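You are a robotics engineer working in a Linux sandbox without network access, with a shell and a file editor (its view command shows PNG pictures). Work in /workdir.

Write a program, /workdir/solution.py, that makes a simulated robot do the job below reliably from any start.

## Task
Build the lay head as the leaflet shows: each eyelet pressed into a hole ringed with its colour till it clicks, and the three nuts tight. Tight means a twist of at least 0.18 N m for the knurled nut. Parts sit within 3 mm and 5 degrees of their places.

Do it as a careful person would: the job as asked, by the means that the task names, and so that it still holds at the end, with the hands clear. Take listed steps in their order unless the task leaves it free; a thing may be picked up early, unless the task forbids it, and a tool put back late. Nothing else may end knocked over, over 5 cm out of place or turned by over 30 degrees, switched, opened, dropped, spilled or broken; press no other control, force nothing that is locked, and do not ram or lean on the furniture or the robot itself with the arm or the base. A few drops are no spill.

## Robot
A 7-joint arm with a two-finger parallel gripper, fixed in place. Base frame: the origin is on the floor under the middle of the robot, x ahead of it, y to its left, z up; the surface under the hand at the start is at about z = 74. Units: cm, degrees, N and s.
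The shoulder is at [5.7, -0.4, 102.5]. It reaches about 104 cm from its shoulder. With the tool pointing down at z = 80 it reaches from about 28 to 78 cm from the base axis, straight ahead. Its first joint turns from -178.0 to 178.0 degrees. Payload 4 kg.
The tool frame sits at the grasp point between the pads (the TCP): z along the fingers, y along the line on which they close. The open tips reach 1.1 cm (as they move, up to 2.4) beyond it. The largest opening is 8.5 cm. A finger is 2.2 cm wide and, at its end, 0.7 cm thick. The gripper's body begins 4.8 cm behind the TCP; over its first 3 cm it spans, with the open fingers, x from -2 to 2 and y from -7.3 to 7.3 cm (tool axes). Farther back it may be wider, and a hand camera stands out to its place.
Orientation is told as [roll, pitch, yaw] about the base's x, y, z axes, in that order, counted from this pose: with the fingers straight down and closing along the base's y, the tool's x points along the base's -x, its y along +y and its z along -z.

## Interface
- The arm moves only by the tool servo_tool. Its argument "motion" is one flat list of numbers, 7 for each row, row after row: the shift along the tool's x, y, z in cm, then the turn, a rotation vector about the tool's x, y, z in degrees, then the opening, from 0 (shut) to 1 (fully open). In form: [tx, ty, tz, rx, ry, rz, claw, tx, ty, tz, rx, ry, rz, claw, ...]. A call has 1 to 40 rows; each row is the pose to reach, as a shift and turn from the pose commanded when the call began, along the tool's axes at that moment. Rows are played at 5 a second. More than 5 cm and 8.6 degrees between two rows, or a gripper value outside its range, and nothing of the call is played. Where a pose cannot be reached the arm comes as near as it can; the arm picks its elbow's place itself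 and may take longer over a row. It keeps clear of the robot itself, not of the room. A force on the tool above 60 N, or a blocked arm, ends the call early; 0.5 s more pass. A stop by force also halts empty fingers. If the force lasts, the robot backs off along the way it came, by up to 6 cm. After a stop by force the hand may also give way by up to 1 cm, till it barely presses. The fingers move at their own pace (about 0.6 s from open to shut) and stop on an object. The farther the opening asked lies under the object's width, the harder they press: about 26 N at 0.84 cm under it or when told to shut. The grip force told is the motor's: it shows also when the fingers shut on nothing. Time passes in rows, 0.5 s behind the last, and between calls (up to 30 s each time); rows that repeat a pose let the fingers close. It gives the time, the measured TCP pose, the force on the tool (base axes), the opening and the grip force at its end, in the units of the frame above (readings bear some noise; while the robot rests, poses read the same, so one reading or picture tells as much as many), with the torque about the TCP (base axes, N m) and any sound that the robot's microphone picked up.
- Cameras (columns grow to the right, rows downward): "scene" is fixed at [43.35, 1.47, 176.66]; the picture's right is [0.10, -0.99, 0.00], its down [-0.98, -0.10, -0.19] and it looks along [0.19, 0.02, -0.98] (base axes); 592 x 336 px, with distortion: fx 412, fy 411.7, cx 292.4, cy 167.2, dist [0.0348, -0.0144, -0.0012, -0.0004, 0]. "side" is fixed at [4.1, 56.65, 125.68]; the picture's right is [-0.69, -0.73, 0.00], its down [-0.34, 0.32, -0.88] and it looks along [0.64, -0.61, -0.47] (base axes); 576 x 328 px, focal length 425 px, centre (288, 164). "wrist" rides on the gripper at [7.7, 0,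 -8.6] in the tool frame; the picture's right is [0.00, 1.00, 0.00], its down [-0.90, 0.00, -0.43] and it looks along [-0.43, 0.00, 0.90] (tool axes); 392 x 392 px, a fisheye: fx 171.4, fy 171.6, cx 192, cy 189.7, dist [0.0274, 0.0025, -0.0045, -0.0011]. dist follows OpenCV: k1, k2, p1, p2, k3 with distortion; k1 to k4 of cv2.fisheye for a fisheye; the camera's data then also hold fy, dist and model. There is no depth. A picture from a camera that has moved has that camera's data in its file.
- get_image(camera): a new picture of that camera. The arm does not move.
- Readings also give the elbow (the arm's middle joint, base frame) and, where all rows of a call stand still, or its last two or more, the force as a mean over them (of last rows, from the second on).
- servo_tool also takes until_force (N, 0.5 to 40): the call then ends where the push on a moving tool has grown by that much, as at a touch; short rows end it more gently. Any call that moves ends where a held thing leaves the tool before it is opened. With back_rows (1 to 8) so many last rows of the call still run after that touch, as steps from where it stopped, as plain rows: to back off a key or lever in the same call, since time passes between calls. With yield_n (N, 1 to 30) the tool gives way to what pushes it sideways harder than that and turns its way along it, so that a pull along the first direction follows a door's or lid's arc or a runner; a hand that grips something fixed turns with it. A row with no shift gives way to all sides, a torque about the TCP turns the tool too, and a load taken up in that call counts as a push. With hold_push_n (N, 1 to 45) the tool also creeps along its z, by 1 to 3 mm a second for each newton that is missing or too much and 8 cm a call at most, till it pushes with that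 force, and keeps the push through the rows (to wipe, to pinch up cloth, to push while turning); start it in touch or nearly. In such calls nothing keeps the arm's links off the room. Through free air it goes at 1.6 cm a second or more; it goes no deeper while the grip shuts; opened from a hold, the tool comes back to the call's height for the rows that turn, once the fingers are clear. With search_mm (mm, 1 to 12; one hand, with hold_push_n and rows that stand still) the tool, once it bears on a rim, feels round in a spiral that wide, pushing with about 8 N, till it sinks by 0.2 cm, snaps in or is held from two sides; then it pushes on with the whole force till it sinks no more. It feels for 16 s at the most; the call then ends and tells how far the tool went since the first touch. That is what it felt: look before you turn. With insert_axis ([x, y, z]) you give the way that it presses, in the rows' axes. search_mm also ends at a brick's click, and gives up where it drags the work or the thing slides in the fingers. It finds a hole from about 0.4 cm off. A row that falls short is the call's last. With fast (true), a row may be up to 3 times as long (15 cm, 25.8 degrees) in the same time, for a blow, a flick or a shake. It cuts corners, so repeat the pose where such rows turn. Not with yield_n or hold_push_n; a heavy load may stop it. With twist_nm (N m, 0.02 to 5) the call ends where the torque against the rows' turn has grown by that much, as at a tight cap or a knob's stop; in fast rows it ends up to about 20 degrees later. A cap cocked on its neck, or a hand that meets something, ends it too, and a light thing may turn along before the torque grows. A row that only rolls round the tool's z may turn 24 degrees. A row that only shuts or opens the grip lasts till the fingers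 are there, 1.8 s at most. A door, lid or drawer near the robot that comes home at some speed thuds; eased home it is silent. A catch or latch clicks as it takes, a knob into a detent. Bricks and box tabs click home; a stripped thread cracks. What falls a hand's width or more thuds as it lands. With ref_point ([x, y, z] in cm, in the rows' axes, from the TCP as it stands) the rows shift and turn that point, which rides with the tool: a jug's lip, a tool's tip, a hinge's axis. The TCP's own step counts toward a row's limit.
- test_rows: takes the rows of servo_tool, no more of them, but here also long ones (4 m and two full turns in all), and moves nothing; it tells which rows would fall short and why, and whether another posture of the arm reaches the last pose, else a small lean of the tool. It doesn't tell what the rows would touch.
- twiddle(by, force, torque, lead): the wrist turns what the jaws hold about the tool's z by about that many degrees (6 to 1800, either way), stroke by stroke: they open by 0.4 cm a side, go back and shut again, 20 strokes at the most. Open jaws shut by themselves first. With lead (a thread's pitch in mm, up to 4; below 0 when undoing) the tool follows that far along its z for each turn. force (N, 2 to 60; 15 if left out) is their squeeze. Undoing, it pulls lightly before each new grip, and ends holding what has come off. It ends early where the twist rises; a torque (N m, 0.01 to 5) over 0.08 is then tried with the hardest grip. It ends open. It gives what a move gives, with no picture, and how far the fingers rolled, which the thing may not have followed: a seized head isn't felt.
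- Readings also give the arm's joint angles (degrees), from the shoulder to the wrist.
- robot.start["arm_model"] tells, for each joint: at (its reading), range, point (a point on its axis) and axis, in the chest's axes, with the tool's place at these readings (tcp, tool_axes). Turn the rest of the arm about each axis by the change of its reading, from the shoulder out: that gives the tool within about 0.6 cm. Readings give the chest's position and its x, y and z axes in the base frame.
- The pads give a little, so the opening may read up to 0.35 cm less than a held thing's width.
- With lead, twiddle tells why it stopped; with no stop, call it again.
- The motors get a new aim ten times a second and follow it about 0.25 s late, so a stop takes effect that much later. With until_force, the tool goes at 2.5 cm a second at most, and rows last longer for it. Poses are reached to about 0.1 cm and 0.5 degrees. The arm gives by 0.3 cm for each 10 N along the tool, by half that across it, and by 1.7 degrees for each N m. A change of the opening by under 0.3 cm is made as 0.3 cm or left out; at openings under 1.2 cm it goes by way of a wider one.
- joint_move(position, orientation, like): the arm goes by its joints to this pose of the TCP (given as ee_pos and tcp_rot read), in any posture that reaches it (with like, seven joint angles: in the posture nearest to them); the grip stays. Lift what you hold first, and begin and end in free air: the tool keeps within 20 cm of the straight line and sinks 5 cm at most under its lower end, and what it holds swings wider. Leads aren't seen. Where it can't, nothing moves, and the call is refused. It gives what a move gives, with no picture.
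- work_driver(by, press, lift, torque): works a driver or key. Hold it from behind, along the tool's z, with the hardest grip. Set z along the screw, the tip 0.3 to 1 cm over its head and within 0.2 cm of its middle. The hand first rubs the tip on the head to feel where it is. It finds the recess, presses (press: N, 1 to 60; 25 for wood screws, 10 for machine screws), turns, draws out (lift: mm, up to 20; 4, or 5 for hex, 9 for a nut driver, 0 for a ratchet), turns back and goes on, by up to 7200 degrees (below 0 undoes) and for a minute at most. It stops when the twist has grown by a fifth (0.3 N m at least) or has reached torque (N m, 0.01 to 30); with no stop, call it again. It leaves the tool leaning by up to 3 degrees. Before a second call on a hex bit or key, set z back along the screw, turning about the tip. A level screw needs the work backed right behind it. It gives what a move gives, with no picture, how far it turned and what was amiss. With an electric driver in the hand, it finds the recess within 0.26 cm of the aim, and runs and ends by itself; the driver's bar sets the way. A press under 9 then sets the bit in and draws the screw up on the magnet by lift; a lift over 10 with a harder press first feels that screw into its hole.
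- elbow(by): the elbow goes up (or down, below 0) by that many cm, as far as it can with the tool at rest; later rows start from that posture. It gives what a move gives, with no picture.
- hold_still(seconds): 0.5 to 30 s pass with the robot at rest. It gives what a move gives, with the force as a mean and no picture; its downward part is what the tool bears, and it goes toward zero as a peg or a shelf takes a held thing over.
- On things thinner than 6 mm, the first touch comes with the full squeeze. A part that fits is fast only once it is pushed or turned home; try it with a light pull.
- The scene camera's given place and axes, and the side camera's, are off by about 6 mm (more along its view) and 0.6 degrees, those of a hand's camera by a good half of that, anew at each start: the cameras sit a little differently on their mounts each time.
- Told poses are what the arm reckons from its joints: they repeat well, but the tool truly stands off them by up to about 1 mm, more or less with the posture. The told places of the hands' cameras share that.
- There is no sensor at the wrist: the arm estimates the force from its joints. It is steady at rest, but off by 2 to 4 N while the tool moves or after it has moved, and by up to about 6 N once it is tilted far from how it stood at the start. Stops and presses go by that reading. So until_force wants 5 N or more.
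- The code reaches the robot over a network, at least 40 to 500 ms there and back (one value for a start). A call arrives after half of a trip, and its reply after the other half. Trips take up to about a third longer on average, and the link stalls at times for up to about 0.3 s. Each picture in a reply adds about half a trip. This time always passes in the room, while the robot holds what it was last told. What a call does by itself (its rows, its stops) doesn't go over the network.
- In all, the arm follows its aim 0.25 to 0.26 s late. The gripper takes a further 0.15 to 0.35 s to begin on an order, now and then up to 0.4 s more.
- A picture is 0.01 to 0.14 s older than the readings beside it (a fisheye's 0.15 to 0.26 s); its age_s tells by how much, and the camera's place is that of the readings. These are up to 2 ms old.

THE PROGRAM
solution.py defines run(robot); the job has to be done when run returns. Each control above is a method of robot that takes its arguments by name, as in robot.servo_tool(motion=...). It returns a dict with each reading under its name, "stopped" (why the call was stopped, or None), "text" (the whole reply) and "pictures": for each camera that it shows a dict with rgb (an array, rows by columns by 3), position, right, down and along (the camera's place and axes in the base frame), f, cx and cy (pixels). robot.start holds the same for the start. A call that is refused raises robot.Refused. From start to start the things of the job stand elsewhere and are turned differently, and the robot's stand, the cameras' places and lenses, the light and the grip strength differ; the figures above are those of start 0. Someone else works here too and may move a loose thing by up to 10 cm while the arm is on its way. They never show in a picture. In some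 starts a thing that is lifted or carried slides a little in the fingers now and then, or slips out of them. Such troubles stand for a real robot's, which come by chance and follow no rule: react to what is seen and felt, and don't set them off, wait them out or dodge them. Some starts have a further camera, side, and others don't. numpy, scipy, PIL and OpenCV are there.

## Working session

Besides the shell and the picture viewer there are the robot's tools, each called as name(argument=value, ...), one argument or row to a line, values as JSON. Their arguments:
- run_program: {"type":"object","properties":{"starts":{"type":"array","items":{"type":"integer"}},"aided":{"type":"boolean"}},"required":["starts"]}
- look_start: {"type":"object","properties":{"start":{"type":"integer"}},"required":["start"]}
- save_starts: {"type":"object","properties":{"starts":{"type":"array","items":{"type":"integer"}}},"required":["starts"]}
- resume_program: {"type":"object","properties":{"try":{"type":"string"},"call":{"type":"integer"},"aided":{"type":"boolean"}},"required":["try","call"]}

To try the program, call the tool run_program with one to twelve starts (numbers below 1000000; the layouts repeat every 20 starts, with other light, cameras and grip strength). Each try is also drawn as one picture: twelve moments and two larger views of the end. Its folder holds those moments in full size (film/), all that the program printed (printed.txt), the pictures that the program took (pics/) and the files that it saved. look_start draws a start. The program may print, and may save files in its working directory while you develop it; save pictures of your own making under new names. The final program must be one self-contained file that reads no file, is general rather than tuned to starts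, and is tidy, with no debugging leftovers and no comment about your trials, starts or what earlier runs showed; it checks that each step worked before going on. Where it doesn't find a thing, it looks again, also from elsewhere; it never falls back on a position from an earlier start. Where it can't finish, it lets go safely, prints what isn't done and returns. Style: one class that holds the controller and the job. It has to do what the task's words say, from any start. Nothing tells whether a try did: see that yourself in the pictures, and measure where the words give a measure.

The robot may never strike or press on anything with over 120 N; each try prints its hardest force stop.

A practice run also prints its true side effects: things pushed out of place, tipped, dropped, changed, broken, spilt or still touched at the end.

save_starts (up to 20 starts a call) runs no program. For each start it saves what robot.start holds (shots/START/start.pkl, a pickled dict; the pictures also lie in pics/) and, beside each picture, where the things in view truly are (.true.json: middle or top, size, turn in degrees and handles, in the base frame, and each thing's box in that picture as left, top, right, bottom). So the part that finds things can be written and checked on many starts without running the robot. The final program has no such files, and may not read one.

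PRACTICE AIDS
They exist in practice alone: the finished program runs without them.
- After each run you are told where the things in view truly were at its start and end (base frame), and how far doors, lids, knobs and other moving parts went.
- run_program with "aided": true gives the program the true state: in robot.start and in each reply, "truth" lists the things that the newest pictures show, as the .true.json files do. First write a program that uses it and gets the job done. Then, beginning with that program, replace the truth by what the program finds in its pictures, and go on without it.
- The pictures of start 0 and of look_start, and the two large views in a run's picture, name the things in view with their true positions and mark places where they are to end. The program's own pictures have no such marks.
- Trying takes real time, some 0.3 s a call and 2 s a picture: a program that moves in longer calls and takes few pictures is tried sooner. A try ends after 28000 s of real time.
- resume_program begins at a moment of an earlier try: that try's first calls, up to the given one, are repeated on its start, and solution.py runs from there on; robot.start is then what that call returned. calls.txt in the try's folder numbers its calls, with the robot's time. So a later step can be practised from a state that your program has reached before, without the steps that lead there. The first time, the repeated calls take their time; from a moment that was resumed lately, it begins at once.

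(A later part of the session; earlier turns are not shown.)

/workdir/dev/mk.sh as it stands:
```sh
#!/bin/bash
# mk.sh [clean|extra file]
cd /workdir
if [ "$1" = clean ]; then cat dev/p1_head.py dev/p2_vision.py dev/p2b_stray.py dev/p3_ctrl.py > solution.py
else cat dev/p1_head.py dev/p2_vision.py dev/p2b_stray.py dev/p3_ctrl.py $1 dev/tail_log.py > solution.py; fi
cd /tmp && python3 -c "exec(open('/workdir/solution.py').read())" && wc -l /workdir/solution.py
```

```bash
cd /workdir; dev/mk.sh clean; sed -n 1,420p solution.py
```

```text
1469 /workdir/solution.py
"""Builds the lay head: eyelets, spacers, die carrier, nuts and closing die, in the leaflet's order.

All places come from the wrist camera, whose mount is first calibrated on the lay plate.
Units: cm, degrees, N. A pose is a pair (position, rotation matrix) in the base frame; a stance is a
pose of the hand, written as (x, y, z, yaw, tilt).
"""
from functools import partial
from itertools import islice, product
from types import SimpleNamespace

import cv2
import numpy as np
from scipy.optimize import least_squares
from scipy.spatial.transform import Rotation

UP = np.array([0.0, 0.0, 1.0])
FINGERS_DOWN = np.diag([-1.0, 1.0, -1.0])

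# The arm and its hand.
SHOULDER = np.array([6.0, 0.0, 102.5])
WRIST_TO_TCP = 30.95
LEAST_REACH, EASY_REACH, FULL_REACH = 34.0, 72.0, 73.2      # shoulder to wrist
WORK_POSTURE = [-35, 50, -80, 85, -130, -90, -40]           # wrist flipped, so that joint 7 is mid-range
STIFFNESS = 18.0                                            # N per cm that the arm gives
LEAST_TILT, MOST_TILT = -16, 54                             # close to the table; 10 more with a tall part
FULL_GAP, PAD_HALF_WIDTH = 8.5, 1.1
LENS = np.array([7.7, 0.0, -8.68])
LENS_AXES = np.array([[0.0, 1.0, 0.0], [-0.90259, 0.0, -0.43051], [-0.43051, 0.0, 0.90259]])

TABLE_LEVEL = 74.0                                          # roughly; a touch on the plate refines it
TRAY_HEIGHT = 0.8

# The lay plate; its frame is in the middle of its top face, with x towards a stud.
PLATE_RADIUS, PLATE_HEIGHT = 11.0, 2.2
STUD_CIRCLE, STUD_RADIUS, STUD_HEIGHT = 6.4, 0.4, 6.5
STUDS = [(STUD_CIRCLE, a) for a in (0, 120, 240)]
HOLES = [(3.4, a) for a in (60, 180, 300)] + [(9.0, a) for a in range(20, 360, 40)]
RING_RADII, RING_HALF_WIDTH = [1.5] * 3 + [1.25] * 9, 0.13
ARM_THICKNESS, ARM_HALF_WIDTH = 0.8, 1.15

# The loose parts; a part's frame is in the middle of its top face. Each is a head (its radius and
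# depth) on a stem (its radius). grip: how far the finger tips go down it; stored: its top above the
# table; seat: its top above the plate once fitted; entry: how far above that it meets its hole or stud.
FIELDS = ("count", "radius", "bore", "head", "stem", "height", "grip", "stored", "seat", "entry")
PARTS = {kind: SimpleNamespace(**dict(zip(FIELDS, values))) for kind, values in {
    "pink":    (3, 1.30, 0.63, 0.80, 0.80, 1.70, 0.68, 2.40, 0.80, 0.9),
    "white":   (6, 1.05, 0.42, 0.80, 0.60, 1.70, 0.68, 2.40, 0.80, 0.9),
    "black":   (3, 1.05, 0.42, 0.80, 0.60, 1.70, 0.68, 2.40, 0.80, 0.9),
    "spacer":  (3, 0.80, 0.43, 5.00, 0.80, 5.00, 2.40, 5.80, 5.00, 6.5),
    "carrier": (1, 2.58, 2.06, 1.40, 2.58, 2.20, 1.25, 2.20, 7.20, 1.5),
    "nut":     (3, 1.39, 0.46, 1.35, 0.85, 2.15, 1.10, 2.95, 7.95, 0.7),
    "die":     (1, 2.00, 1.15, 2.80, 2.00, 2.80, 1.20, 2.80, 8.60, 1.4),
}.items()}
EYELETS = ("pink", "white", "black")
STEEL = ("spacer", "die")                                   # polished, and alike at both ends

TRIES = 8                                                   # of each step
NUT_PITCH, NUT_TORQUE = 1.25, 0.3                           # mm, N m

TABLE_COLOUR = np.array([100.0, 104.0, 94.0])               # pictures are balanced to this
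YELLOWNESS = np.array([0.5, 0.5, -1.0])
BRIGHTNESS = np.array([0.5, 0.7, 0.5])
EDGE_STRENGTH = 4.5                                         # grey levels per pixel


# ---------------------------------------------------------------- geometry

def turn(vector):
    return Rotation.from_rotvec(vector, degrees=True).as_matrix()


def polar(radius, angle, z=0.0):
    angle = np.radians(angle)
    return np.stack(np.broadcast_arrays(radius * np.cos(angle), radius * np.sin(angle), z), -1)


def hand_rotation(yaw, tilt=0.0):
    """Fingers down, tilted away from the camera about the closing line, then turned by yaw."""
    return turn([0, 0, yaw]) @ turn([0, -tilt, 0]) @ FINGERS_DOWN


def pose_of(stance):
    return np.array(stance[:3], float), hand_rotation(*stance[3:])


def stance_of(pose, yaw_near):
    (x, y, z), rotation = pose
    yaw = np.degrees(np.arctan2(-rotation[0, 1], rotation[1, 1]))
    tilt = np.degrees(np.arctan2(rotation[:, 2] @ polar(1.0, yaw), -rotation[2, 2]))
    return np.array([x, y, z, yaw_near + wrapped(yaw - yaw_near, 360), tilt])


def raised(stance, height):
    return stance + [0, 0, height, 0, 0]


def wrapped(angle, period):
    return (angle + period / 2) % period - period / 2


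def bearing(point):
    return np.degrees(np.arctan2(point[1], point[0] - SHOULDER[0]))


def heading(rotation):
    return np.degrees(np.arctan2(rotation[1, 0], rotation[0, 0]))


def lean(rotation):
    return np.degrees(np.arccos(np.clip(rotation[2, 2], -1, 1)))


def apply(pose, points):
    return pose[0] + np.asarray(points, float) @ pose[1].T


def compose(first, second):
    return apply(first, second[0]), first[1] @ second[1]


def inverse(pose):
    return -pose[0] @ pose[1], pose[1].T


def relative(pose, points):
    return (np.asarray(points, float) - pose[0]) @ pose[1]


def level_distance(a, b):
    return np.linalg.norm((np.asarray(a) - b)[..., :2], axis=-1)


def on_level(eye, point, z):
    """Where the line of sight through a point meets the level z."""
    return eye + (point - eye) * (z - eye[2]) / (point[2] - eye[2])


def same_part(first, second):
    return first.kind == second.kind and level_distance(first.pose[0], second.pose[0]) < 0.8


def tip_length(gap):
    """How far the finger tips reach beyond the TCP at this opening."""
    return np.interp(gap, [0, 1.7, 2.5, 3.83, 5.12, 6.8, 8.5], [2.37, 2.42, 2.37, 2.25, 2.06, 1.68, 1.06])


def wrist_of(stance):
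    """The wrist's place as seen from the shoulder."""
    return stance[:3] - WRIST_TO_TCP * hand_rotation(*stance[3:])[:, 2] - SHOULDER


def reach(stance):
    return np.linalg.norm(wrist_of(stance))


def within_reach(stance):
    """The stance, drawn level towards the shoulder if the arm cannot get there."""
    wrist = wrist_of(stance)
    share = np.sqrt(FULL_REACH ** 2 - wrist[2] ** 2) / np.hypot(*wrist[:2])
    return stance + np.r_[wrist[:2] * min(share - 1, 0), 0, 0, 0]


def plan_grasp(kind, tilt, twist=0.0):
    """An upright part's pose in the tool frame; twist is the part's heading less the hand's yaw."""
    part, level = PARTS[kind], hand_rotation(0, tilt).T
    depth = max(part.grip - PAD_HALF_WIDTH * abs(np.sin(np.radians(tilt))), 0.65 * part.grip)
    return tip_length(2 * part.radius) * UP + depth * level[:, 2], level @ turn([0, 0, twist])


def grasp_angles(grasp):
    """The tilt at which the hand holds the part upright, and the part's twist."""
    tilt = np.degrees(np.arctan2(-grasp[1][0, 2], -grasp[1][2, 2]))
    return tilt, heading(hand_rotation(0, tilt) @ grasp[1])


def holding_stance(grasp, top, yaw):
    tilt, _ = grasp_angles(grasp)
    return np.r_[top - hand_rotation(yaw, tilt) @ grasp[0], yaw, tilt]


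def hand_boxes(gap):
    """The hand as boxes (low corner, high corner) in the tool frame, for its half with y > 0."""
    half, tip = gap / 2, tip_length(gap)
    return np.array([
        [[-1.1, half, tip - 3.8], [1.1, half + 0.75, tip]],
        [[-0.9, half, tip - 4.0], [0.9, half + 1.55, tip - 0.5]],
        [[-2.0, max(half - 1.2, 0), -5.0], [2.0, half + 3.2, tip - 3.7]],
        [[-2.0, 0, -8.0], [2.0, 7.0, -4.0]],
        [[-4.2, 0, -16.0], [4.2, 5.0, -7.0]],
    ])


def hand_clearance(tool, gap, obstacles):
    """The least distance between the hand with its camera and spheres (x, y, z, radius)."""
    boxes = np.concatenate([hand_boxes(gap), [[[5.0, 0, -13.0], [11.0, 2.2, -7.6]]]])
    points = relative(tool, obstacles[:, :3])
    points[:, 1] = np.abs(points[:, 1])
    outside = np.maximum(np.maximum(boxes[:, None, 0] - points, points - boxes[:, None, 1]), 0)
    return (np.linalg.norm(outside, axis=-1) - obstacles[:, 3]).min()


def size_of(kind):
    return max(2 * PARTS[kind].radius, PARTS[kind].height)


def lowest(kind, pose):
    """The level of a part's lowest point."""
    part, (top, rotation) = PARTS[kind], pose
    return min(top[2] - depth * rotation[2, 2] - radius * np.hypot(*rotation[:2, 2])
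               for depth, radius in ((0, part.radius), (part.head, part.radius), (part.height, part.stem)))


def plan_turn(kind, pose, yaw, tilt):
    """How a hand at these angles takes a part that lies anyhow, and how far it can turn it up.

    The plan holds the stance, the part's width between the fingers, how far their tips go below the
    point held, the tilt that brings the part nearest to upright and the lean that is left then.
    """
    part, rotation = PARTS[kind], hand_rotation(yaw, tilt)
    ahead, across, up = pose[1][:, 2] @ turn([0, 0, yaw])
    width = 2 * part.radius * np.hypot(ahead, up) + part.height * abs(across)
    held = apply(pose, -UP * (min(part.head / 2, 1.2) if abs(across) < 0.5 else part.height / 2))
    depth = min(held[2] - lowest(kind, pose) - PAD_HALF_WIDTH * abs(rotation[2, 0]), 1.0)
    place = held + (depth / -rotation[2, 2] - tip_length(width)) * rotation[:, 2]
    forward = wrapped(np.degrees(np.arctan2(ahead, up)) - 40, 360) + 40
    last = np.clip(tilt + forward, LEAST_TILT, MOST_TILT + 10 * (part.height > 4))
    left = np.degrees(np.arccos(np.hypot(ahead, up) * np.cos(np.radians(tilt + forward - last)) - 1e-9))
    return SimpleNamespace(stance=np.r_[place, yaw, tilt], width=width, depth=depth, last=last, left=left)


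def cylinders(kind, pose):
    """Upright cylinders (top, radius, height) that together fill a part."""
    part = PARTS[kind]
    if kind != "carrier":
        return [(pose[0], part.radius, part.height)]
    return [(pose[0], part.radius, part.height)] + [
        (apply(pose, polar(radius, angle, -part.head)), ARM_HALF_WIDTH, ARM_THICKNESS)
        for _, angle in STUDS for radius in np.linspace(2.8, STUD_CIRCLE, 5)]


def post(top, radius, height):
    """Spheres that stand for an upright cylinder."""
    rim = polar(max(radius - 0.3, 0), np.arange(0, 360, 30))
    return np.array([[*(top + point - depth * UP), 0.3]
                     for depth in np.arange(0.3, max(height, 0.4), 0.7) for point in rim])


# ---------------------------------------------------------------- pictures

def make_view(picture, tool, gap, mount):
    """A colour-balanced wrist picture with its gradients and the pose it was taken from."""
    image = picture["rgb"].astype(np.float32)
    pixels = image[20:200, 40:-40].reshape(-1, 3)
    high, low = pixels.max(1), pixels.min(1)
    dull = pixels[(high - low < 0.3 * high) & (high > 35) & (high < 200)]
    if len(dull) > 500:
        image *= (TABLE_COLOUR / np.median(dull, 0)).astype(np.float32)
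    smooth = cv2.GaussianBlur(image, (0, 0), 0.6)
    view = SimpleNamespace(image=image, tool=tool, gap=gap, dist=np.array(picture["dist"]),
                           focal=np.array([picture["f"], picture["fy"]]),
                           centre=np.array([picture["cx"], picture["cy"]]),
                           gradient=[cv2.Scharr(smooth, -1, *d, scale=1 / 32) for d in ((1, 0), (0, 1))])
    set_mount(view, mount)
    return view


def set_mount(view, mount):
    """Places the lens; mount is its shift and turn from the nominal place, in the tool frame."""
    view.eye = apply(view.tool, LENS + mount[:3])
    view.axes = LENS_AXES @ turn(mount[3:]).T @ view.tool[1].T


def project(view, points):
    local = (np.asarray(points, float) - view.eye) @ view.axes.T
    across = np.hypot(local[..., 0], local[..., 1]) + 1e-9
    angle = np.arctan2(across, local[..., 2])
    bent = angle * np.polyval([*view.dist[::-1], 1.0], np.minimum(angle, 1.4) ** 2)
    return local[..., :2] * (bent / across)[..., None] * view.focal + view.centre


def sample(image, pixels):
    grid = pixels.reshape(-1, pixels.shape[-2], 2).astype(np.float32)
    values = cv2.remap(image, grid, None, cv2.INTER_CUBIC, borderMode=cv2.BORDER_REPLICATE)
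    return values.reshape(*pixels.shape[:-1], -1)


def in_sight(view, points):
    """Which points lie within the picture and are not hidden by the hand."""
    ray = points - view.eye
    seen = ray @ view.axes[2] > 0.5 * np.linalg.norm(ray, axis=-1)
    eye, ray = relative(view.tool, view.eye), ray @ view.tool[1] + 1e-9
    for side in ([1, 1, 1], [1, -1, 1]):
        for box in hand_boxes(view.gap) * side:
            first, second = (box[0] - eye) / ray, (box[1] - eye) / ray
            enter, leave = np.minimum(first, second).max(-1), np.maximum(first, second).min(-1)
            seen &= (enter > leave) | (enter > 1) | (leave < 0)
    return seen


def colour_at(view, points):
    """The median colour at those of the points that are in sight."""
    seen = in_sight(view, points)
    if seen.sum() < 3:
        return np.full(3, np.nan)
    return np.median(sample(view.image, project(view, points[seen])), 0)


def ring_colour(view, centre, radius):
    return colour_at(view, centre + polar(radius, np.arange(0, 360, 15)))


def is_yellow(colour):
    red, green, blue = np.moveaxis(colour, -1, 0)
    return (red > 1.3 * blue) & (green > 1.2 * blue) & (red > 70)


def is_blue(colour):
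    red, green, blue = np.moveaxis(colour, -1, 0)
    return (blue > 1.35 * red) & (blue > 1.12 * green)


def has_colour(view, kind, pose):
    """Whether the colours on a part's top and in its bore are those of its kind; glare may bleach the top."""
    part = PARTS[kind]
    top, bore = (colour_at(view, apply(pose, polar(radius, np.arange(0, 360, 15))))
                 for radius in ((part.radius + part.bore) / 2, 0.55 * part.bore))
    if kind == "nut":
        return is_yellow(top) and bore[1] < 0.7 * top[1]
    if kind == "carrier":
        return is_blue(top)
    if is_yellow(top) or is_blue(top + 15):
        return False
    if top[0] > 1.15 * top[1] + 5 or bore[0] > bore[1] + 17:
        return kind == "pink" and top[0] > 120
    return {"white": top[1] > 165 and bore[1] > 55, "black": top[1] < 155 and bore[1] < min(top[1], 80),
            "pink": False}.get(kind, top[1] > 60 and bore[1] < 0.8 * top[1])


def plan_view(view, z, step):
    """The picture as seen from above on the level z: (image, places, which are in sight)."""
    half = 1.25 * (view.eye[2] - z)
    axis = np.arange(-half, half, step)
    places = np.stack(np.meshgrid(view.eye[0] + axis, view.eye[1] + axis, [z], indexing="ij"), -1)[:, :, 0]
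    seen = in_sight(view, places[::4, ::4]).repeat(4, 0).repeat(4, 1)[:len(axis), :len(axis)]
    return sample(view.image, project(view, places)), places, seen


def find_circles(view, radii, z, least=0.3):
    """The centres of concentric level circles at height z, the clearest first, with their scores."""
    step = max(0.1, radii[0] / 22)
    image, places, seen = plan_view(view, z, step)
    pixel = (view.eye[2] - z) / view.focal[0] / step
    image = cv2.GaussianBlur(image, (0, 0), max(0.6 * pixel, 0.7))
    gx, gy = (cv2.Scharr(image, -1, *d, scale=max(pixel, 1) / 32) for d in ((0, 1), (1, 0)))
    weight = seen / ((gx * gx + gy * gy).sum(-1) + (1.5 * EDGE_STRENGTH) ** 2)
    field = [(gx * gx - gy * gy).sum(-1) * weight, 2 * (gx * gy).sum(-1) * weight]
    size = int(radii[0] / step) + 3
    x, y = np.mgrid[-size:size + 1, -size:size + 1]
    rings = sum(np.exp(-2 * (np.hypot(x, y) - radius / step) ** 2) for radius in radii)
    doubled = 2 * np.arctan2(y, x)
    score = sum(cv2.filter2D(part, -1, rings * wave(doubled) / rings.sum(), borderType=cv2.BORDER_CONSTANT)
                for part, wave in zip(field, (np.cos, np.sin)))
    peaks = (score >= cv2.dilate(score, np.ones((size, size)))) & (score > least) & seen
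    order = np.argsort(-score[peaks])
    return list(zip(places[peaks][order], score[peaks][order]))


# ---------------------------------------------------------------- edge models
# A model maps the lens's place to (edges, solids). An edge point is a row: place, tangent, outward
# normal, the colour weights of a signal that rises outwards (zero: any change of colour), and a
# group. Glare and blur shift the edges of a group alike. Group RIDGE is the middle of a painted line.
# A solid is an upright cylinder (x, y, bottom, top, radius) that may hide edges.

RIDGE, OUTLINE, BORE, SIDE, BRIGHT, DARK = range(6)


def circle(centre, radius, group=OUTLINE, signal=(0, 0, 0), angles=None):
    if angles is None:
        angles = np.linspace(0, 360, int(np.clip(32 * radius, 20, 160)), endpoint=False)
    outward = polar(1.0, angles)
    return np.hstack([centre + radius * outward, polar(1.0, angles + 90), outward,
                      np.tile([*signal, group], (len(angles), 1))])


def line(start, end, outward, count, group=OUTLINE):
    along = (end - start) / np.linalg.norm(end - start)
    return np.hstack([np.linspace(start, end, count), np.tile([*along, *outward, 0, 0, 0, group], (count, 1))])


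def flanks(radius, top, bottom, eye, density):
    """The two straight edges of an upright cylinder, with so many points to a centimetre."""
    distance = np.hypot(*eye[:2])
    if distance < 2 * radius:
        return []
    sides = polar(1.0, np.degrees(np.arctan2(eye[1], eye[0]) + np.array([-1, 1]) * np.arccos(radius / distance)))
    return [line(radius * side + top * UP, radius * side + bottom * UP, side, 2 + int(density * (top - bottom)), SIDE)
            for side in sides]


def part_model(kind, eye):
    """The edges of a loose part, for a lens at eye in the part's frame."""
    part = PARTS[kind]
    edges = [circle(0 * UP, part.radius), circle(0 * UP, part.bore, BORE)]
    solids = [(0, 0, -part.head, 0, part.radius), (0, 0, -part.height, -part.head, part.stem)]
    if kind == "carrier":
        for _, angle in STUDS:
            hole, side = polar(STUD_CIRCLE, angle, -part.head), polar(1.0, angle + 90)
            edges += [circle(hole, 0.43, BORE), circle(hole, ARM_HALF_WIDTH, angles=angle + np.linspace(-90, 90, 13))]
            edges += [line(polar(3.0, angle, -part.head) + s * ARM_HALF_WIDTH * side,
                           hole + s * ARM_HALF_WIDTH * side, s * side, 12) for s in (-1, 1)]
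        return np.vstack(edges), solids
    if kind == "die":
        return np.vstack(edges), solids
    edges += [circle(-part.head * UP, part.radius, SIDE), *flanks(part.radius, 0, -part.head, eye, 2)]
    return np.vstack(edges), solids


def plate_model(eye, eyelets, solids):
    """The plate's rim and painted rings, and the heads of the eyelets (kind, seat) that are in."""
    rim = circle(0 * UP, PLATE_RADIUS, OUTLINE, -YELLOWNESS)
```

```bash
cd /workdir; sed -n 420,780p solution.py
```

```text
    rim = circle(0 * UP, PLATE_RADIUS, OUTLINE, -YELLOWNESS)
    edges = [rim[((eye - rim[:, :3]) * rim[:, 6:9]).sum(1) < 0.5]]
    for hole, radius in zip(HOLES, RING_RADII):
        centre = polar(*hole)
        kind = next((kind for kind, seat in eyelets if level_distance(seat[0], centre) < 0.5), None)
        if kind is None:
            edges.append(circle(centre, radius, RIDGE, YELLOWNESS))
            continue
        part, group = PARTS[kind], DARK if kind == "black" else BRIGHT
        top = circle(centre + part.head * UP, part.radius, group, YELLOWNESS)
        behind = eye + (top[:, :3] - eye) * eye[2] / (eye[2] - part.head)
        edges += [circle(centre, radius + RING_HALF_WIDTH, group, YELLOWNESS),
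                  top[level_distance(behind, centre) > radius + RING_HALF_WIDTH + 0.05]]
        solids = solids + [(*centre[:2], 0, part.head, part.radius + 0.15)]
    return np.vstack(edges), solids


def hidden(points, eye, solids):
    """Which points have one of the solids between them and the eye."""
    x, y, bottom, top, radius = np.array(solids, float).T[:, :, None]
    ray = eye - points + 1e-9
    low, high = (bottom + 0.03 - points[:, 2]) / ray[:, 2], (top - 0.03 - points[:, 2]) / ray[:, 2]
    enter, leave = np.maximum(np.minimum(low, high), 0), np.minimum(np.maximum(low, high), 1)
    dx, dy = points[:, 0] - x, points[:, 1] - y
    nearest = np.clip(-(dx * ray[:, 0] + dy * ray[:, 1]) / (ray[:, :2] ** 2).sum(1), enter, leave)
    return ((enter < leave) & (np.hypot(dx + nearest * ray[:, 0], dy + nearest * ray[:, 1]) < radius - 0.03)).any(0)


def visible_edges(view, model, pose):
    """The model's edge points in sight, with their pixels and their normals in the picture."""
    eye = relative(pose, view.eye)
    edges, solids = model(eye)
    edges = edges[~hidden(edges[:, :3], eye, solids) & in_sight(view, apply(pose, edges[:, :3]))]
    pixels, along, outward = (project(view, apply(pose, edges[:, :3] + 0.01 * shift))
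                              for shift in (0, edges[:, 3:6], edges[:, 6:9]))
    normals = (along - pixels)[:, ::-1] * [1, -1]
    normals *= np.where(((outward - pixels) * normals).sum(1) < 0, -1, 1)[:, None]
    return edges, pixels, normals / (np.linalg.norm(normals, axis=1, keepdims=True) + 1e-12)


def edge_response(view, edges, normals, pixels):
    """How strongly the picture changes across each edge point, at a row of pixels for each."""
    def change(places):
        return sum(sample(view.gradient[i], places) * normals[:, i, None, None] for i in (0, 1))

    ridge, signal = edges[:, 12, None, None] == RIDGE, edges[:, None, 9:12]
    beside = 1.5 * ridge * normals[:, None]
    across = change(pixels + beside)
    if ridge.any():
        across = np.where(ridge, (across - change(pixels - beside)) / 2, across)
    return np.where(signal.any(-1), (across * signal).sum(-1), np.linalg.norm(across, axis=-1))


def match_edges(view, edges, pixels, normals, span):
    """The nearest clear edge across each point: its offset in pixels, and whether there is one."""
    offsets = np.arange(-span - 0.25, span + 0.26, 0.25)
    response = edge_response(view, edges, normals, pixels[:, None] + offsets[:, None] * normals[:, None])
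    before, middle, after = response[:, :-2], response[:, 1:-1], response[:, 2:]
    peaks = (middle >= before) & (middle > after) & (middle > EDGE_STRENGTH)
    merit = peaks * np.sqrt(np.abs(middle)) * np.exp(-(offsets[1:-1] / span) ** 2)
    best = np.arange(len(edges)), merit.argmax(1)
    fraction = 0.5 * (before - after)[best] / np.minimum((before - 2 * middle + after)[best], -1e-6)
    return offsets[1:-1][best[1]] + 0.25 * np.clip(fraction, -1, 1), peaks[best]


def shift_scores(view, edges, pixels, normals, shifts):
    """How well the edge points suit the picture, for each of some shifts in pixels."""
    response = edge_response(view, edges, normals, pixels[:, None] + shifts)
    return np.sqrt(np.clip(response, 0, 8 * EDGE_STRENGTH)).mean(0)


def misses(match, pose):
    """How many pixels each matched edge point lies off its edge."""
    return ((project(match.view, apply(pose, match.edges[:, :3])) - match.targets) * match.normals).sum(1)


def miss_slopes(match, pose):
    """How the misses change with the model's shift, with its turn and with the swell of each group."""
    points = apply(pose, match.edges[:, :3])
    moved = project(match.view, points + 0.001 * np.eye(3)[:, None]) - project(match.view, points)
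    shift = 1000 * (moved * match.normals).sum(-1).T
    return np.hstack([shift, np.radians(np.cross(points - pose[0], shift)), match.edges[:, 12:] == np.arange(6)])


def fit_edges(views, model, pose, freedom, search=0):
    """Moves a model onto the pictures' edges; freedom is how far (x, y, z, three turns) may plausibly go.

    With search, it first looks that many pixels around. The result holds the pose and, as quality,
    the share of the visible edge points that lie on an edge.
    """
    spread = np.r_[freedom, np.full(6, 0.25)]
    free, state = spread > 0, np.zeros(len(spread))

    def posed():
        return pose[0] + state[:3], turn(state[3:6]) @ pose[1]

    def swell(edges):
        return state[6 + edges[:, 12].astype(int)]

    def pair_up(view, span):
        edges, pixels, normals = visible_edges(view, model, posed())
        if len(edges) < 15:
            return None
        if span > 2:
            shifts = np.mgrid[-search:search + 0.1:0.7, -search:search + 0.1:0.7].reshape(2, -1).T
            found = np.full(len(edges), True)
            targets = pixels + shifts[shift_scores(view, edges, pixels, normals, shifts).argmax()]
        else:
            pixels = pixels + swell(edges)[:, None] * normals
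            offsets, found = match_edges(view, edges, pixels, normals, span)
            targets = pixels + offsets[:, None] * normals
        return SimpleNamespace(view=view, found=found, edges=edges[found], normals=normals[found],
                               targets=targets[found])

    for span in [6.0] * bool(search) + [2.0, 1.5, 1.25, 1.0]:
        matches = [pair_up(view, span) for view in views]
        if not all(matches):
            return SimpleNamespace(pose=pose, quality=0.0)
        miss = np.concatenate([misses(match, posed()) + swell(match.edges) for match in matches])
        slopes = np.vstack([miss_slopes(match, posed()) for match in matches])[:, free]
        step, prior = np.zeros(free.sum()), spread[free] ** -2.0
        for _ in range(6):
            weighted = slopes.T / ((0.3 * span + 0.2) ** 2 + (miss + slopes @ step) ** 2)
            step = -np.linalg.solve(weighted @ slopes + np.diag(prior), weighted @ miss + prior * state[free])
        state[free] += step
    for match in matches:
        match.targets -= swell(match.edges)[:, None] * match.normals
    return SimpleNamespace(pose=posed(), quality=np.mean([match.found.mean() for match in matches]), matches=matches)


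def fit_part(views, kind, pose, freedom, search=0):
    return fit_edges(views, lambda eye: part_model(kind, eye), pose, freedom, search)


def fit_in_fingers(view, kind, pose):
    """The fit of a held part, which may have slid down from where it was."""
    view = SimpleNamespace(**{**vars(view), "gap": FULL_GAP})
    fits = [fit_part([view], kind, (pose[0] - slide * UP, pose[1]), (0.03, 0.03, 0.2, 0, 0, 0))
            for slide in np.arange(-0.2, PARTS[kind].grip, 0.2)]
    return max(fits, key=lambda fit: fit.quality - 0.1 * abs(fit.pose[0][2] - pose[0][2]))


def carrier_heading(view, top):
    """Which way the carrier's arms point, and how much of them shows blue there."""
    angles = np.arange(-60, 60, 2.0)
    spokes = np.array([polar(r, angles + a + side, -PARTS["carrier"].head)
                       for _, a in STUDS for r in (4.0, 5.2) for side in (-8, 0, 8)]).swapaxes(0, 1)
    blue = is_blue(sample(view.image, project(view, top + spokes))).mean(1)
    mean = np.angle((blue * np.exp(3j * np.radians(angles))).sum(), deg=True) / 3
    return mean, blue.max() - blue.min()


def find_parts(view, kind, z):
    """The fits of all upright parts of a kind whose top is at about z."""
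    part, fits = PARTS[kind], []
    for top, _ in find_circles(view, (part.radius, part.bore), z)[:30]:
        if not has_colour(view, kind, (top, np.eye(3))):
            continue
        yaw, arms = carrier_heading(view, top) if kind == "carrier" else (0, 1)
        if arms > 0.5:
            freedom = (1, 1, 0.05, 0, 0, 5 * (kind == "carrier"))
            fits.append(fit_part([view], kind, (top, turn([0, 0, yaw])), freedom, search=2))
    return [fit for fit in fits if fit.quality > 0.75]


def find_stored_parts(view, table):
    """The parts of all kinds in a picture; where two claim one spot, a far larger or else the clearer one wins."""
    items = [SimpleNamespace(kind=kind, pose=fit.pose, quality=fit.quality, sightings=1)
             for kind, part in PARTS.items() for fit in find_parts(view, kind, table + part.stored)]
    rays = [item.pose[0] - view.eye for item in items]
    spots = [(ray / np.linalg.norm(ray), PARTS[item.kind].radius / np.linalg.norm(ray), item.quality)
             for item, ray in zip(items, rays)]
    return [item for item, (ray, size, quality) in zip(items, spots)
            if not any(np.linalg.norm(other_ray - ray) < other_size
                       and (other_size > 1.4 * size or other_size > size / 1.4 and other_quality > quality)
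                       for other_ray, other_size, other_quality in spots)]


def find_plate(view, z):
    """Rough poses of the plate, from its yellow disc and the pattern of its holes."""
    poses = []
    for centre, _ in find_circles(view, (PLATE_RADIUS,), z, least=0.15)[:3]:
        if is_yellow(ring_colour(view, centre, PLATE_RADIUS - 0.5)):
            angles = np.arange(-60, 60, 1.0)
            spots = np.array([polar(radius, angles + angle) + offset for radius, angle in HOLES
                              for offset in polar(1.1, np.arange(0, 360, 45))]
                             + [polar(radius, angles + angle) for radius, angle in HOLES] * 4).swapaxes(0, 1)
            colours = sample(view.image, project(view, centre + spots))
            other = (~is_yellow(colours) & in_sight(view, centre + spots)).mean(1)
            best = angles[np.convolve(np.tile(other, 3), np.hanning(11), "same")[120:240].argmax()]
            poses += [(centre, turn([0, 0, (best + step + 60) % 120 - 60])) for step in (0, 40, 80)]
    return poses


def adjust_mount(fits, plate):
    """The camera mount and plate pose that suit all the fits together, and the typical miss in pixels."""
    matches = [match for fit in fits for match in fit.matches]

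    def posed(values):
        return plate[0] + [*values[6:8], 0], turn([0, 0, values[8]]) @ plate[1]

    def errors(values):
        for match in matches:
            set_mount(match.view, values[:6])
        return np.concatenate([misses(match, posed(values)) for match in matches])

    best = least_squares(lambda values: np.r_[errors(values), 0.5 * values[:6]], np.zeros(9),
                         loss="soft_l1", f_scale=0.3).x
    return best[:6], posed(best), np.median(np.abs(errors(best)))


def ring_kinds(views, plate):
    """The colours of the painted rings, told against the yellow round them: three black, three pink."""
    red, green, _ = np.transpose([
        np.nanmean([ring_colour(view, centre, radius) - ring_colour(view, centre, radius + 0.45) for view in views], 0)
        for centre, radius in zip((apply(plate, polar(*hole)) for hole in HOLES), RING_RADII)])
    black = np.argsort(red)[:3]
    pink = [index for index in np.argsort(green - 0.5 * red) if index not in black][:3]
    return ["black" if index in black else "pink" if index in pink else "white" for index in range(len(HOLES))]


# ---------------------------------------------------------------- dropped parts

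def outline_model(kind, eye):
    """The outline and the bore of an eyelet or a nut in any attitude, for a lens at eye in the part's frame."""
    part = PARTS[kind]
    solids = [(0, 0, -part.head, 0, part.radius), (0, 0, -part.height, -part.head, part.stem)]
    edges = np.vstack([edge for _, _, bottom, top, radius in solids for edge in
                       (circle(top * UP, radius), circle(bottom * UP, radius), *flanks(radius, top, bottom, eye, 3.5))])
    edges = edges[~hidden(2 * (edges[:, :3] + 0.06 * edges[:, 6:9]) - eye, eye, solids)]
    ends = [z for z, facing in ((0, eye[2]), (-part.height, -eye[2])) if facing > 0.4 * np.linalg.norm(eye)]
    return np.vstack([edges] + [circle(z * UP, part.bore, BORE, BRIGHTNESS) for z in ends]), solids


def gleam_model(kind, up, eye):
    """The edges of the stripe in which a lying steel part mirrors the ceiling; up and eye are in the part's frame."""
    part = PARTS[kind]
    middle = np.angle(sum(np.exp(1j * np.arctan2(y, x)) for x, y, _ in (up, eye)), deg=True)
    edges = [line(polar(part.radius, middle + side), polar(part.radius, middle + side, -part.height),
                  polar(1.0, middle + 3 * side), int(5 * part.height), SIDE) for side in (-45, 45)]
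    edges += [circle(z * UP, part.radius, angles=middle + np.linspace(-35, 35, int(12 * part.radius)))
              for z in (0, -part.height)]
    return np.vstack(edges), [(0, 0, -part.height, 0, part.radius)]


def stray_model(kind, rotation):
    if kind == "carrier" or lean(rotation) < 1:
        return partial(part_model, kind)
    return partial(gleam_model, kind, rotation[2]) if kind in STEEL else partial(outline_model, kind)


def may_be(kind, colour):
    """Whether a colour could be that of a kind of part, however it lies."""
    red, green, blue = np.moveaxis(colour, -1, 0)
    if kind == "nut":
        return is_yellow(colour)
    if kind == "carrier":
        return is_blue(colour)
    if kind == "black":
        return (green < 150) & ~is_yellow(colour + 15) & ~is_blue(colour + 15)
    if kind == "pink":
        return (red > 135) & (blue > 0.75 * green) & (red > green + 8)
    return (red > 130) & (blue > 0.7 * green) & (red < 1.15 * green + 5)


def stray_mask(view, kind, known):
    """The pixels that stand out in a kind's colour, other than those on paper or on known cylinders."""
    around = cv2.medianBlur(np.clip(view.image, 0, 255).astype(np.uint8), 2 * int(20 * PARTS[kind].radius) + 1)
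    coloured = (may_be(kind, view.image) & (around.min(-1) < 135)).astype(np.float32)
    contrast = np.clip(np.linalg.norm(view.image - around, axis=-1) / 30 - 0.6, 0, 1)
    textured = np.linalg.norm(view.gradient, axis=(0, 3)) > 1.3 * EDGE_STRENGTH
    mask = np.maximum(coloured * contrast, cv2.erode(coloured, np.ones((7, 7))) * textured)
    for top, radius, height in known:
        rims = top + polar(radius + 0.2, np.arange(0, 360, 30), np.array([[0], [-height]])).reshape(-1, 3)
        cv2.fillConvexPoly(mask, cv2.convexHull(project(view, rims).round().astype(np.int32)), 0)
    return mask


def stray_spots(views, kind, centre, known):
    """The places round a point of the table at which the views agree on the kind's colour, the clearest first."""
    places = centre + np.moveaxis(np.mgrid[-18:18:0.25, -18:18:0.25, 0.8:10:0.4], 0, -1)
    joint, count = 1.0, 0
    for view in views:
        blur = 0.3 * size_of(kind) * view.focal[0] / (view.eye[2] - centre[2])
        shares = sample(cv2.GaussianBlur(stray_mask(view, kind, known), (0, 0), blur), project(view, places))[..., 0]
        seen = in_sight(view, places[1::3, 1::3]).repeat(3, 0).repeat(3, 1)
        joint, count = joint * np.where(seen, np.maximum(shares, 0), 0.2), count + seen
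    shares = joint ** (1 / len(views)) * (count > 1)
    level, share = shares.argmax(-1), shares.max(-1)
    peaks = (share >= cv2.dilate(share, np.ones((9, 9)))) & (share > 0.06)
    return places[(*np.nonzero(peaks), level[peaks])][np.argsort(-share[peaks])]


def attitudes(kind):
    """Rotations that cover the ways in which a part may come to rest, in groups of like lean."""
    if kind == "carrier":
        return [[turn(axis) @ turn([0, 0, yaw]) for yaw in range(0, 120, 6)]
                for axis in [0 * UP, *polar(14, np.arange(0, 360, 45))]]
    steps = {0: 360, 30: 45, 62: 20, 90: 12, 120: 30, 150: 60, 180: 360}
    return [[turn(polar(angle, side)) for side in range(0, 360, step)] for angle, step in steps.items()
            if angle <= 90 or kind not in STEEL]


def fit_stray(views, kind, spot, table):
    """The best fit of a part at a spot, in whatever attitude; its quality counts only close matches."""
    part = PARTS[kind]
    offsets = np.mgrid[-4:5, -4:5, -3:4].reshape(3, -1).T * [0.08, 0.08, 0.18] * size_of(kind) ** 0.7
    rings = polar((part.radius + part.bore) / 2, np.arange(0, 360, 20), np.array([[0], [-part.head / 2]]))

    def placed(rotation):
        top = spot + (part.head + part.height) / 4 * (1 - max(rotation[2, 2], 0)) * rotation[:, 2]
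        scores = np.zeros(len(offsets))
        for view in views:
            seen = visible_edges(view, stray_model(kind, rotation), (top, rotation))
            if len(seen[0]):
                scores += shift_scores(view, *seen, project(view, spot + offsets) - project(view, spot))
        scores *= lowest(kind, (top, rotation)) + offsets[:, 2] > table - 0.3
        return [(scores[level].max(), (top + offsets[level][scores[level].argmax()], rotation))
                for level in (offsets[:, 2] < -0.4, np.abs(offsets[:, 2]) <= 0.4, offsets[:, 2] > 0.4)]

    def refined(pose):
        model, tilt = stray_model(kind, pose[1]), 10 * (lean(pose[1]) > 1)
        for _ in range(2):
            fit = fit_edges(views, model, pose, (0.5, 0.5, 0.5, tilt, tilt, 10))
            pose = fit.pose
        coloured = [may_be(kind, sample(view.image, project(view, apply(pose, rings)))) for view in views]
        if not fit.quality or np.mean(coloured, (0, 2)).max() < 0.55 or lowest(kind, pose) < table - 0.35:
            return SimpleNamespace(pose=pose, quality=0.0)
        close = [np.exp(-2 * misses(match, pose) ** 2).sum() / len(match.found) for match in fit.matches]
        return SimpleNamespace(pose=pose, quality=np.mean(close))

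    starts = [pose for group in attitudes(kind)
              for _, pose in sorted(sum(map(placed, group), []), key=lambda pair: -pair[0])[:4]]
    return max(map(refined, starts), key=lambda fit: fit.quality + 0.03 * (lean(fit.pose[1]) < 1))


def is_supported(kind, pose, plate, known):
    """Whether a part in this pose rests on the table, a tray, the plate or a broad known thing."""
    middle = apply(pose, -PARTS[kind].height / 2 * UP)
    if level_distance(middle, plate) < PLATE_RADIUS - 1 and middle[2] < plate[2] + 0.4 - 0.8 * (kind in EYELETS):
        return False
    levels = [top[2] for top, radius, _ in [(plate, PLATE_RADIUS, PLATE_HEIGHT), *known]
              if radius > 1 and level_distance(top, middle) < radius + size_of(kind) / 2]
    return lowest(kind, pose) < max([plate[2] - PLATE_HEIGHT + TRAY_HEIGHT, *levels]) + 0.6


def find_strays(views, kind, plate, known, seat):
    """Fits of the parts of a kind that have fallen on a seat, or that rest within reach beside the known things."""
    for rise in (0, PARTS[kind].entry):
        fit = fit_part(views, kind, (seat[0] + rise * UP, seat[1]), (0.1, 0.1, 0.3, 0, 0, 2 * (kind == "carrier")))
        if fit.quality > 0.7 and (kind not in EYELETS or all(has_colour(view, kind, fit.pose) for view in views)):
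            yield fit
    table = plate[2] - PLATE_HEIGHT
    centre = np.r_[np.mean([view.tool[0][:2] for view in views], 0), table]
    spots = [spot for spot in stray_spots(views, kind, centre, known) if 27 < level_distance(spot, SHOULDER) < 85]
    for spot in spots[:10]:
        fit = fit_stray([view for view in views if in_sight(view, spot)] or views, kind, spot, table)
        unmistakable = kind == "nut" and level_distance(spot, plate) > PLATE_RADIUS + 1.5
        if fit.quality > (0.35 if unmistakable else 0.52) and is_supported(kind, fit.pose, plate, known):
            yield fit
```

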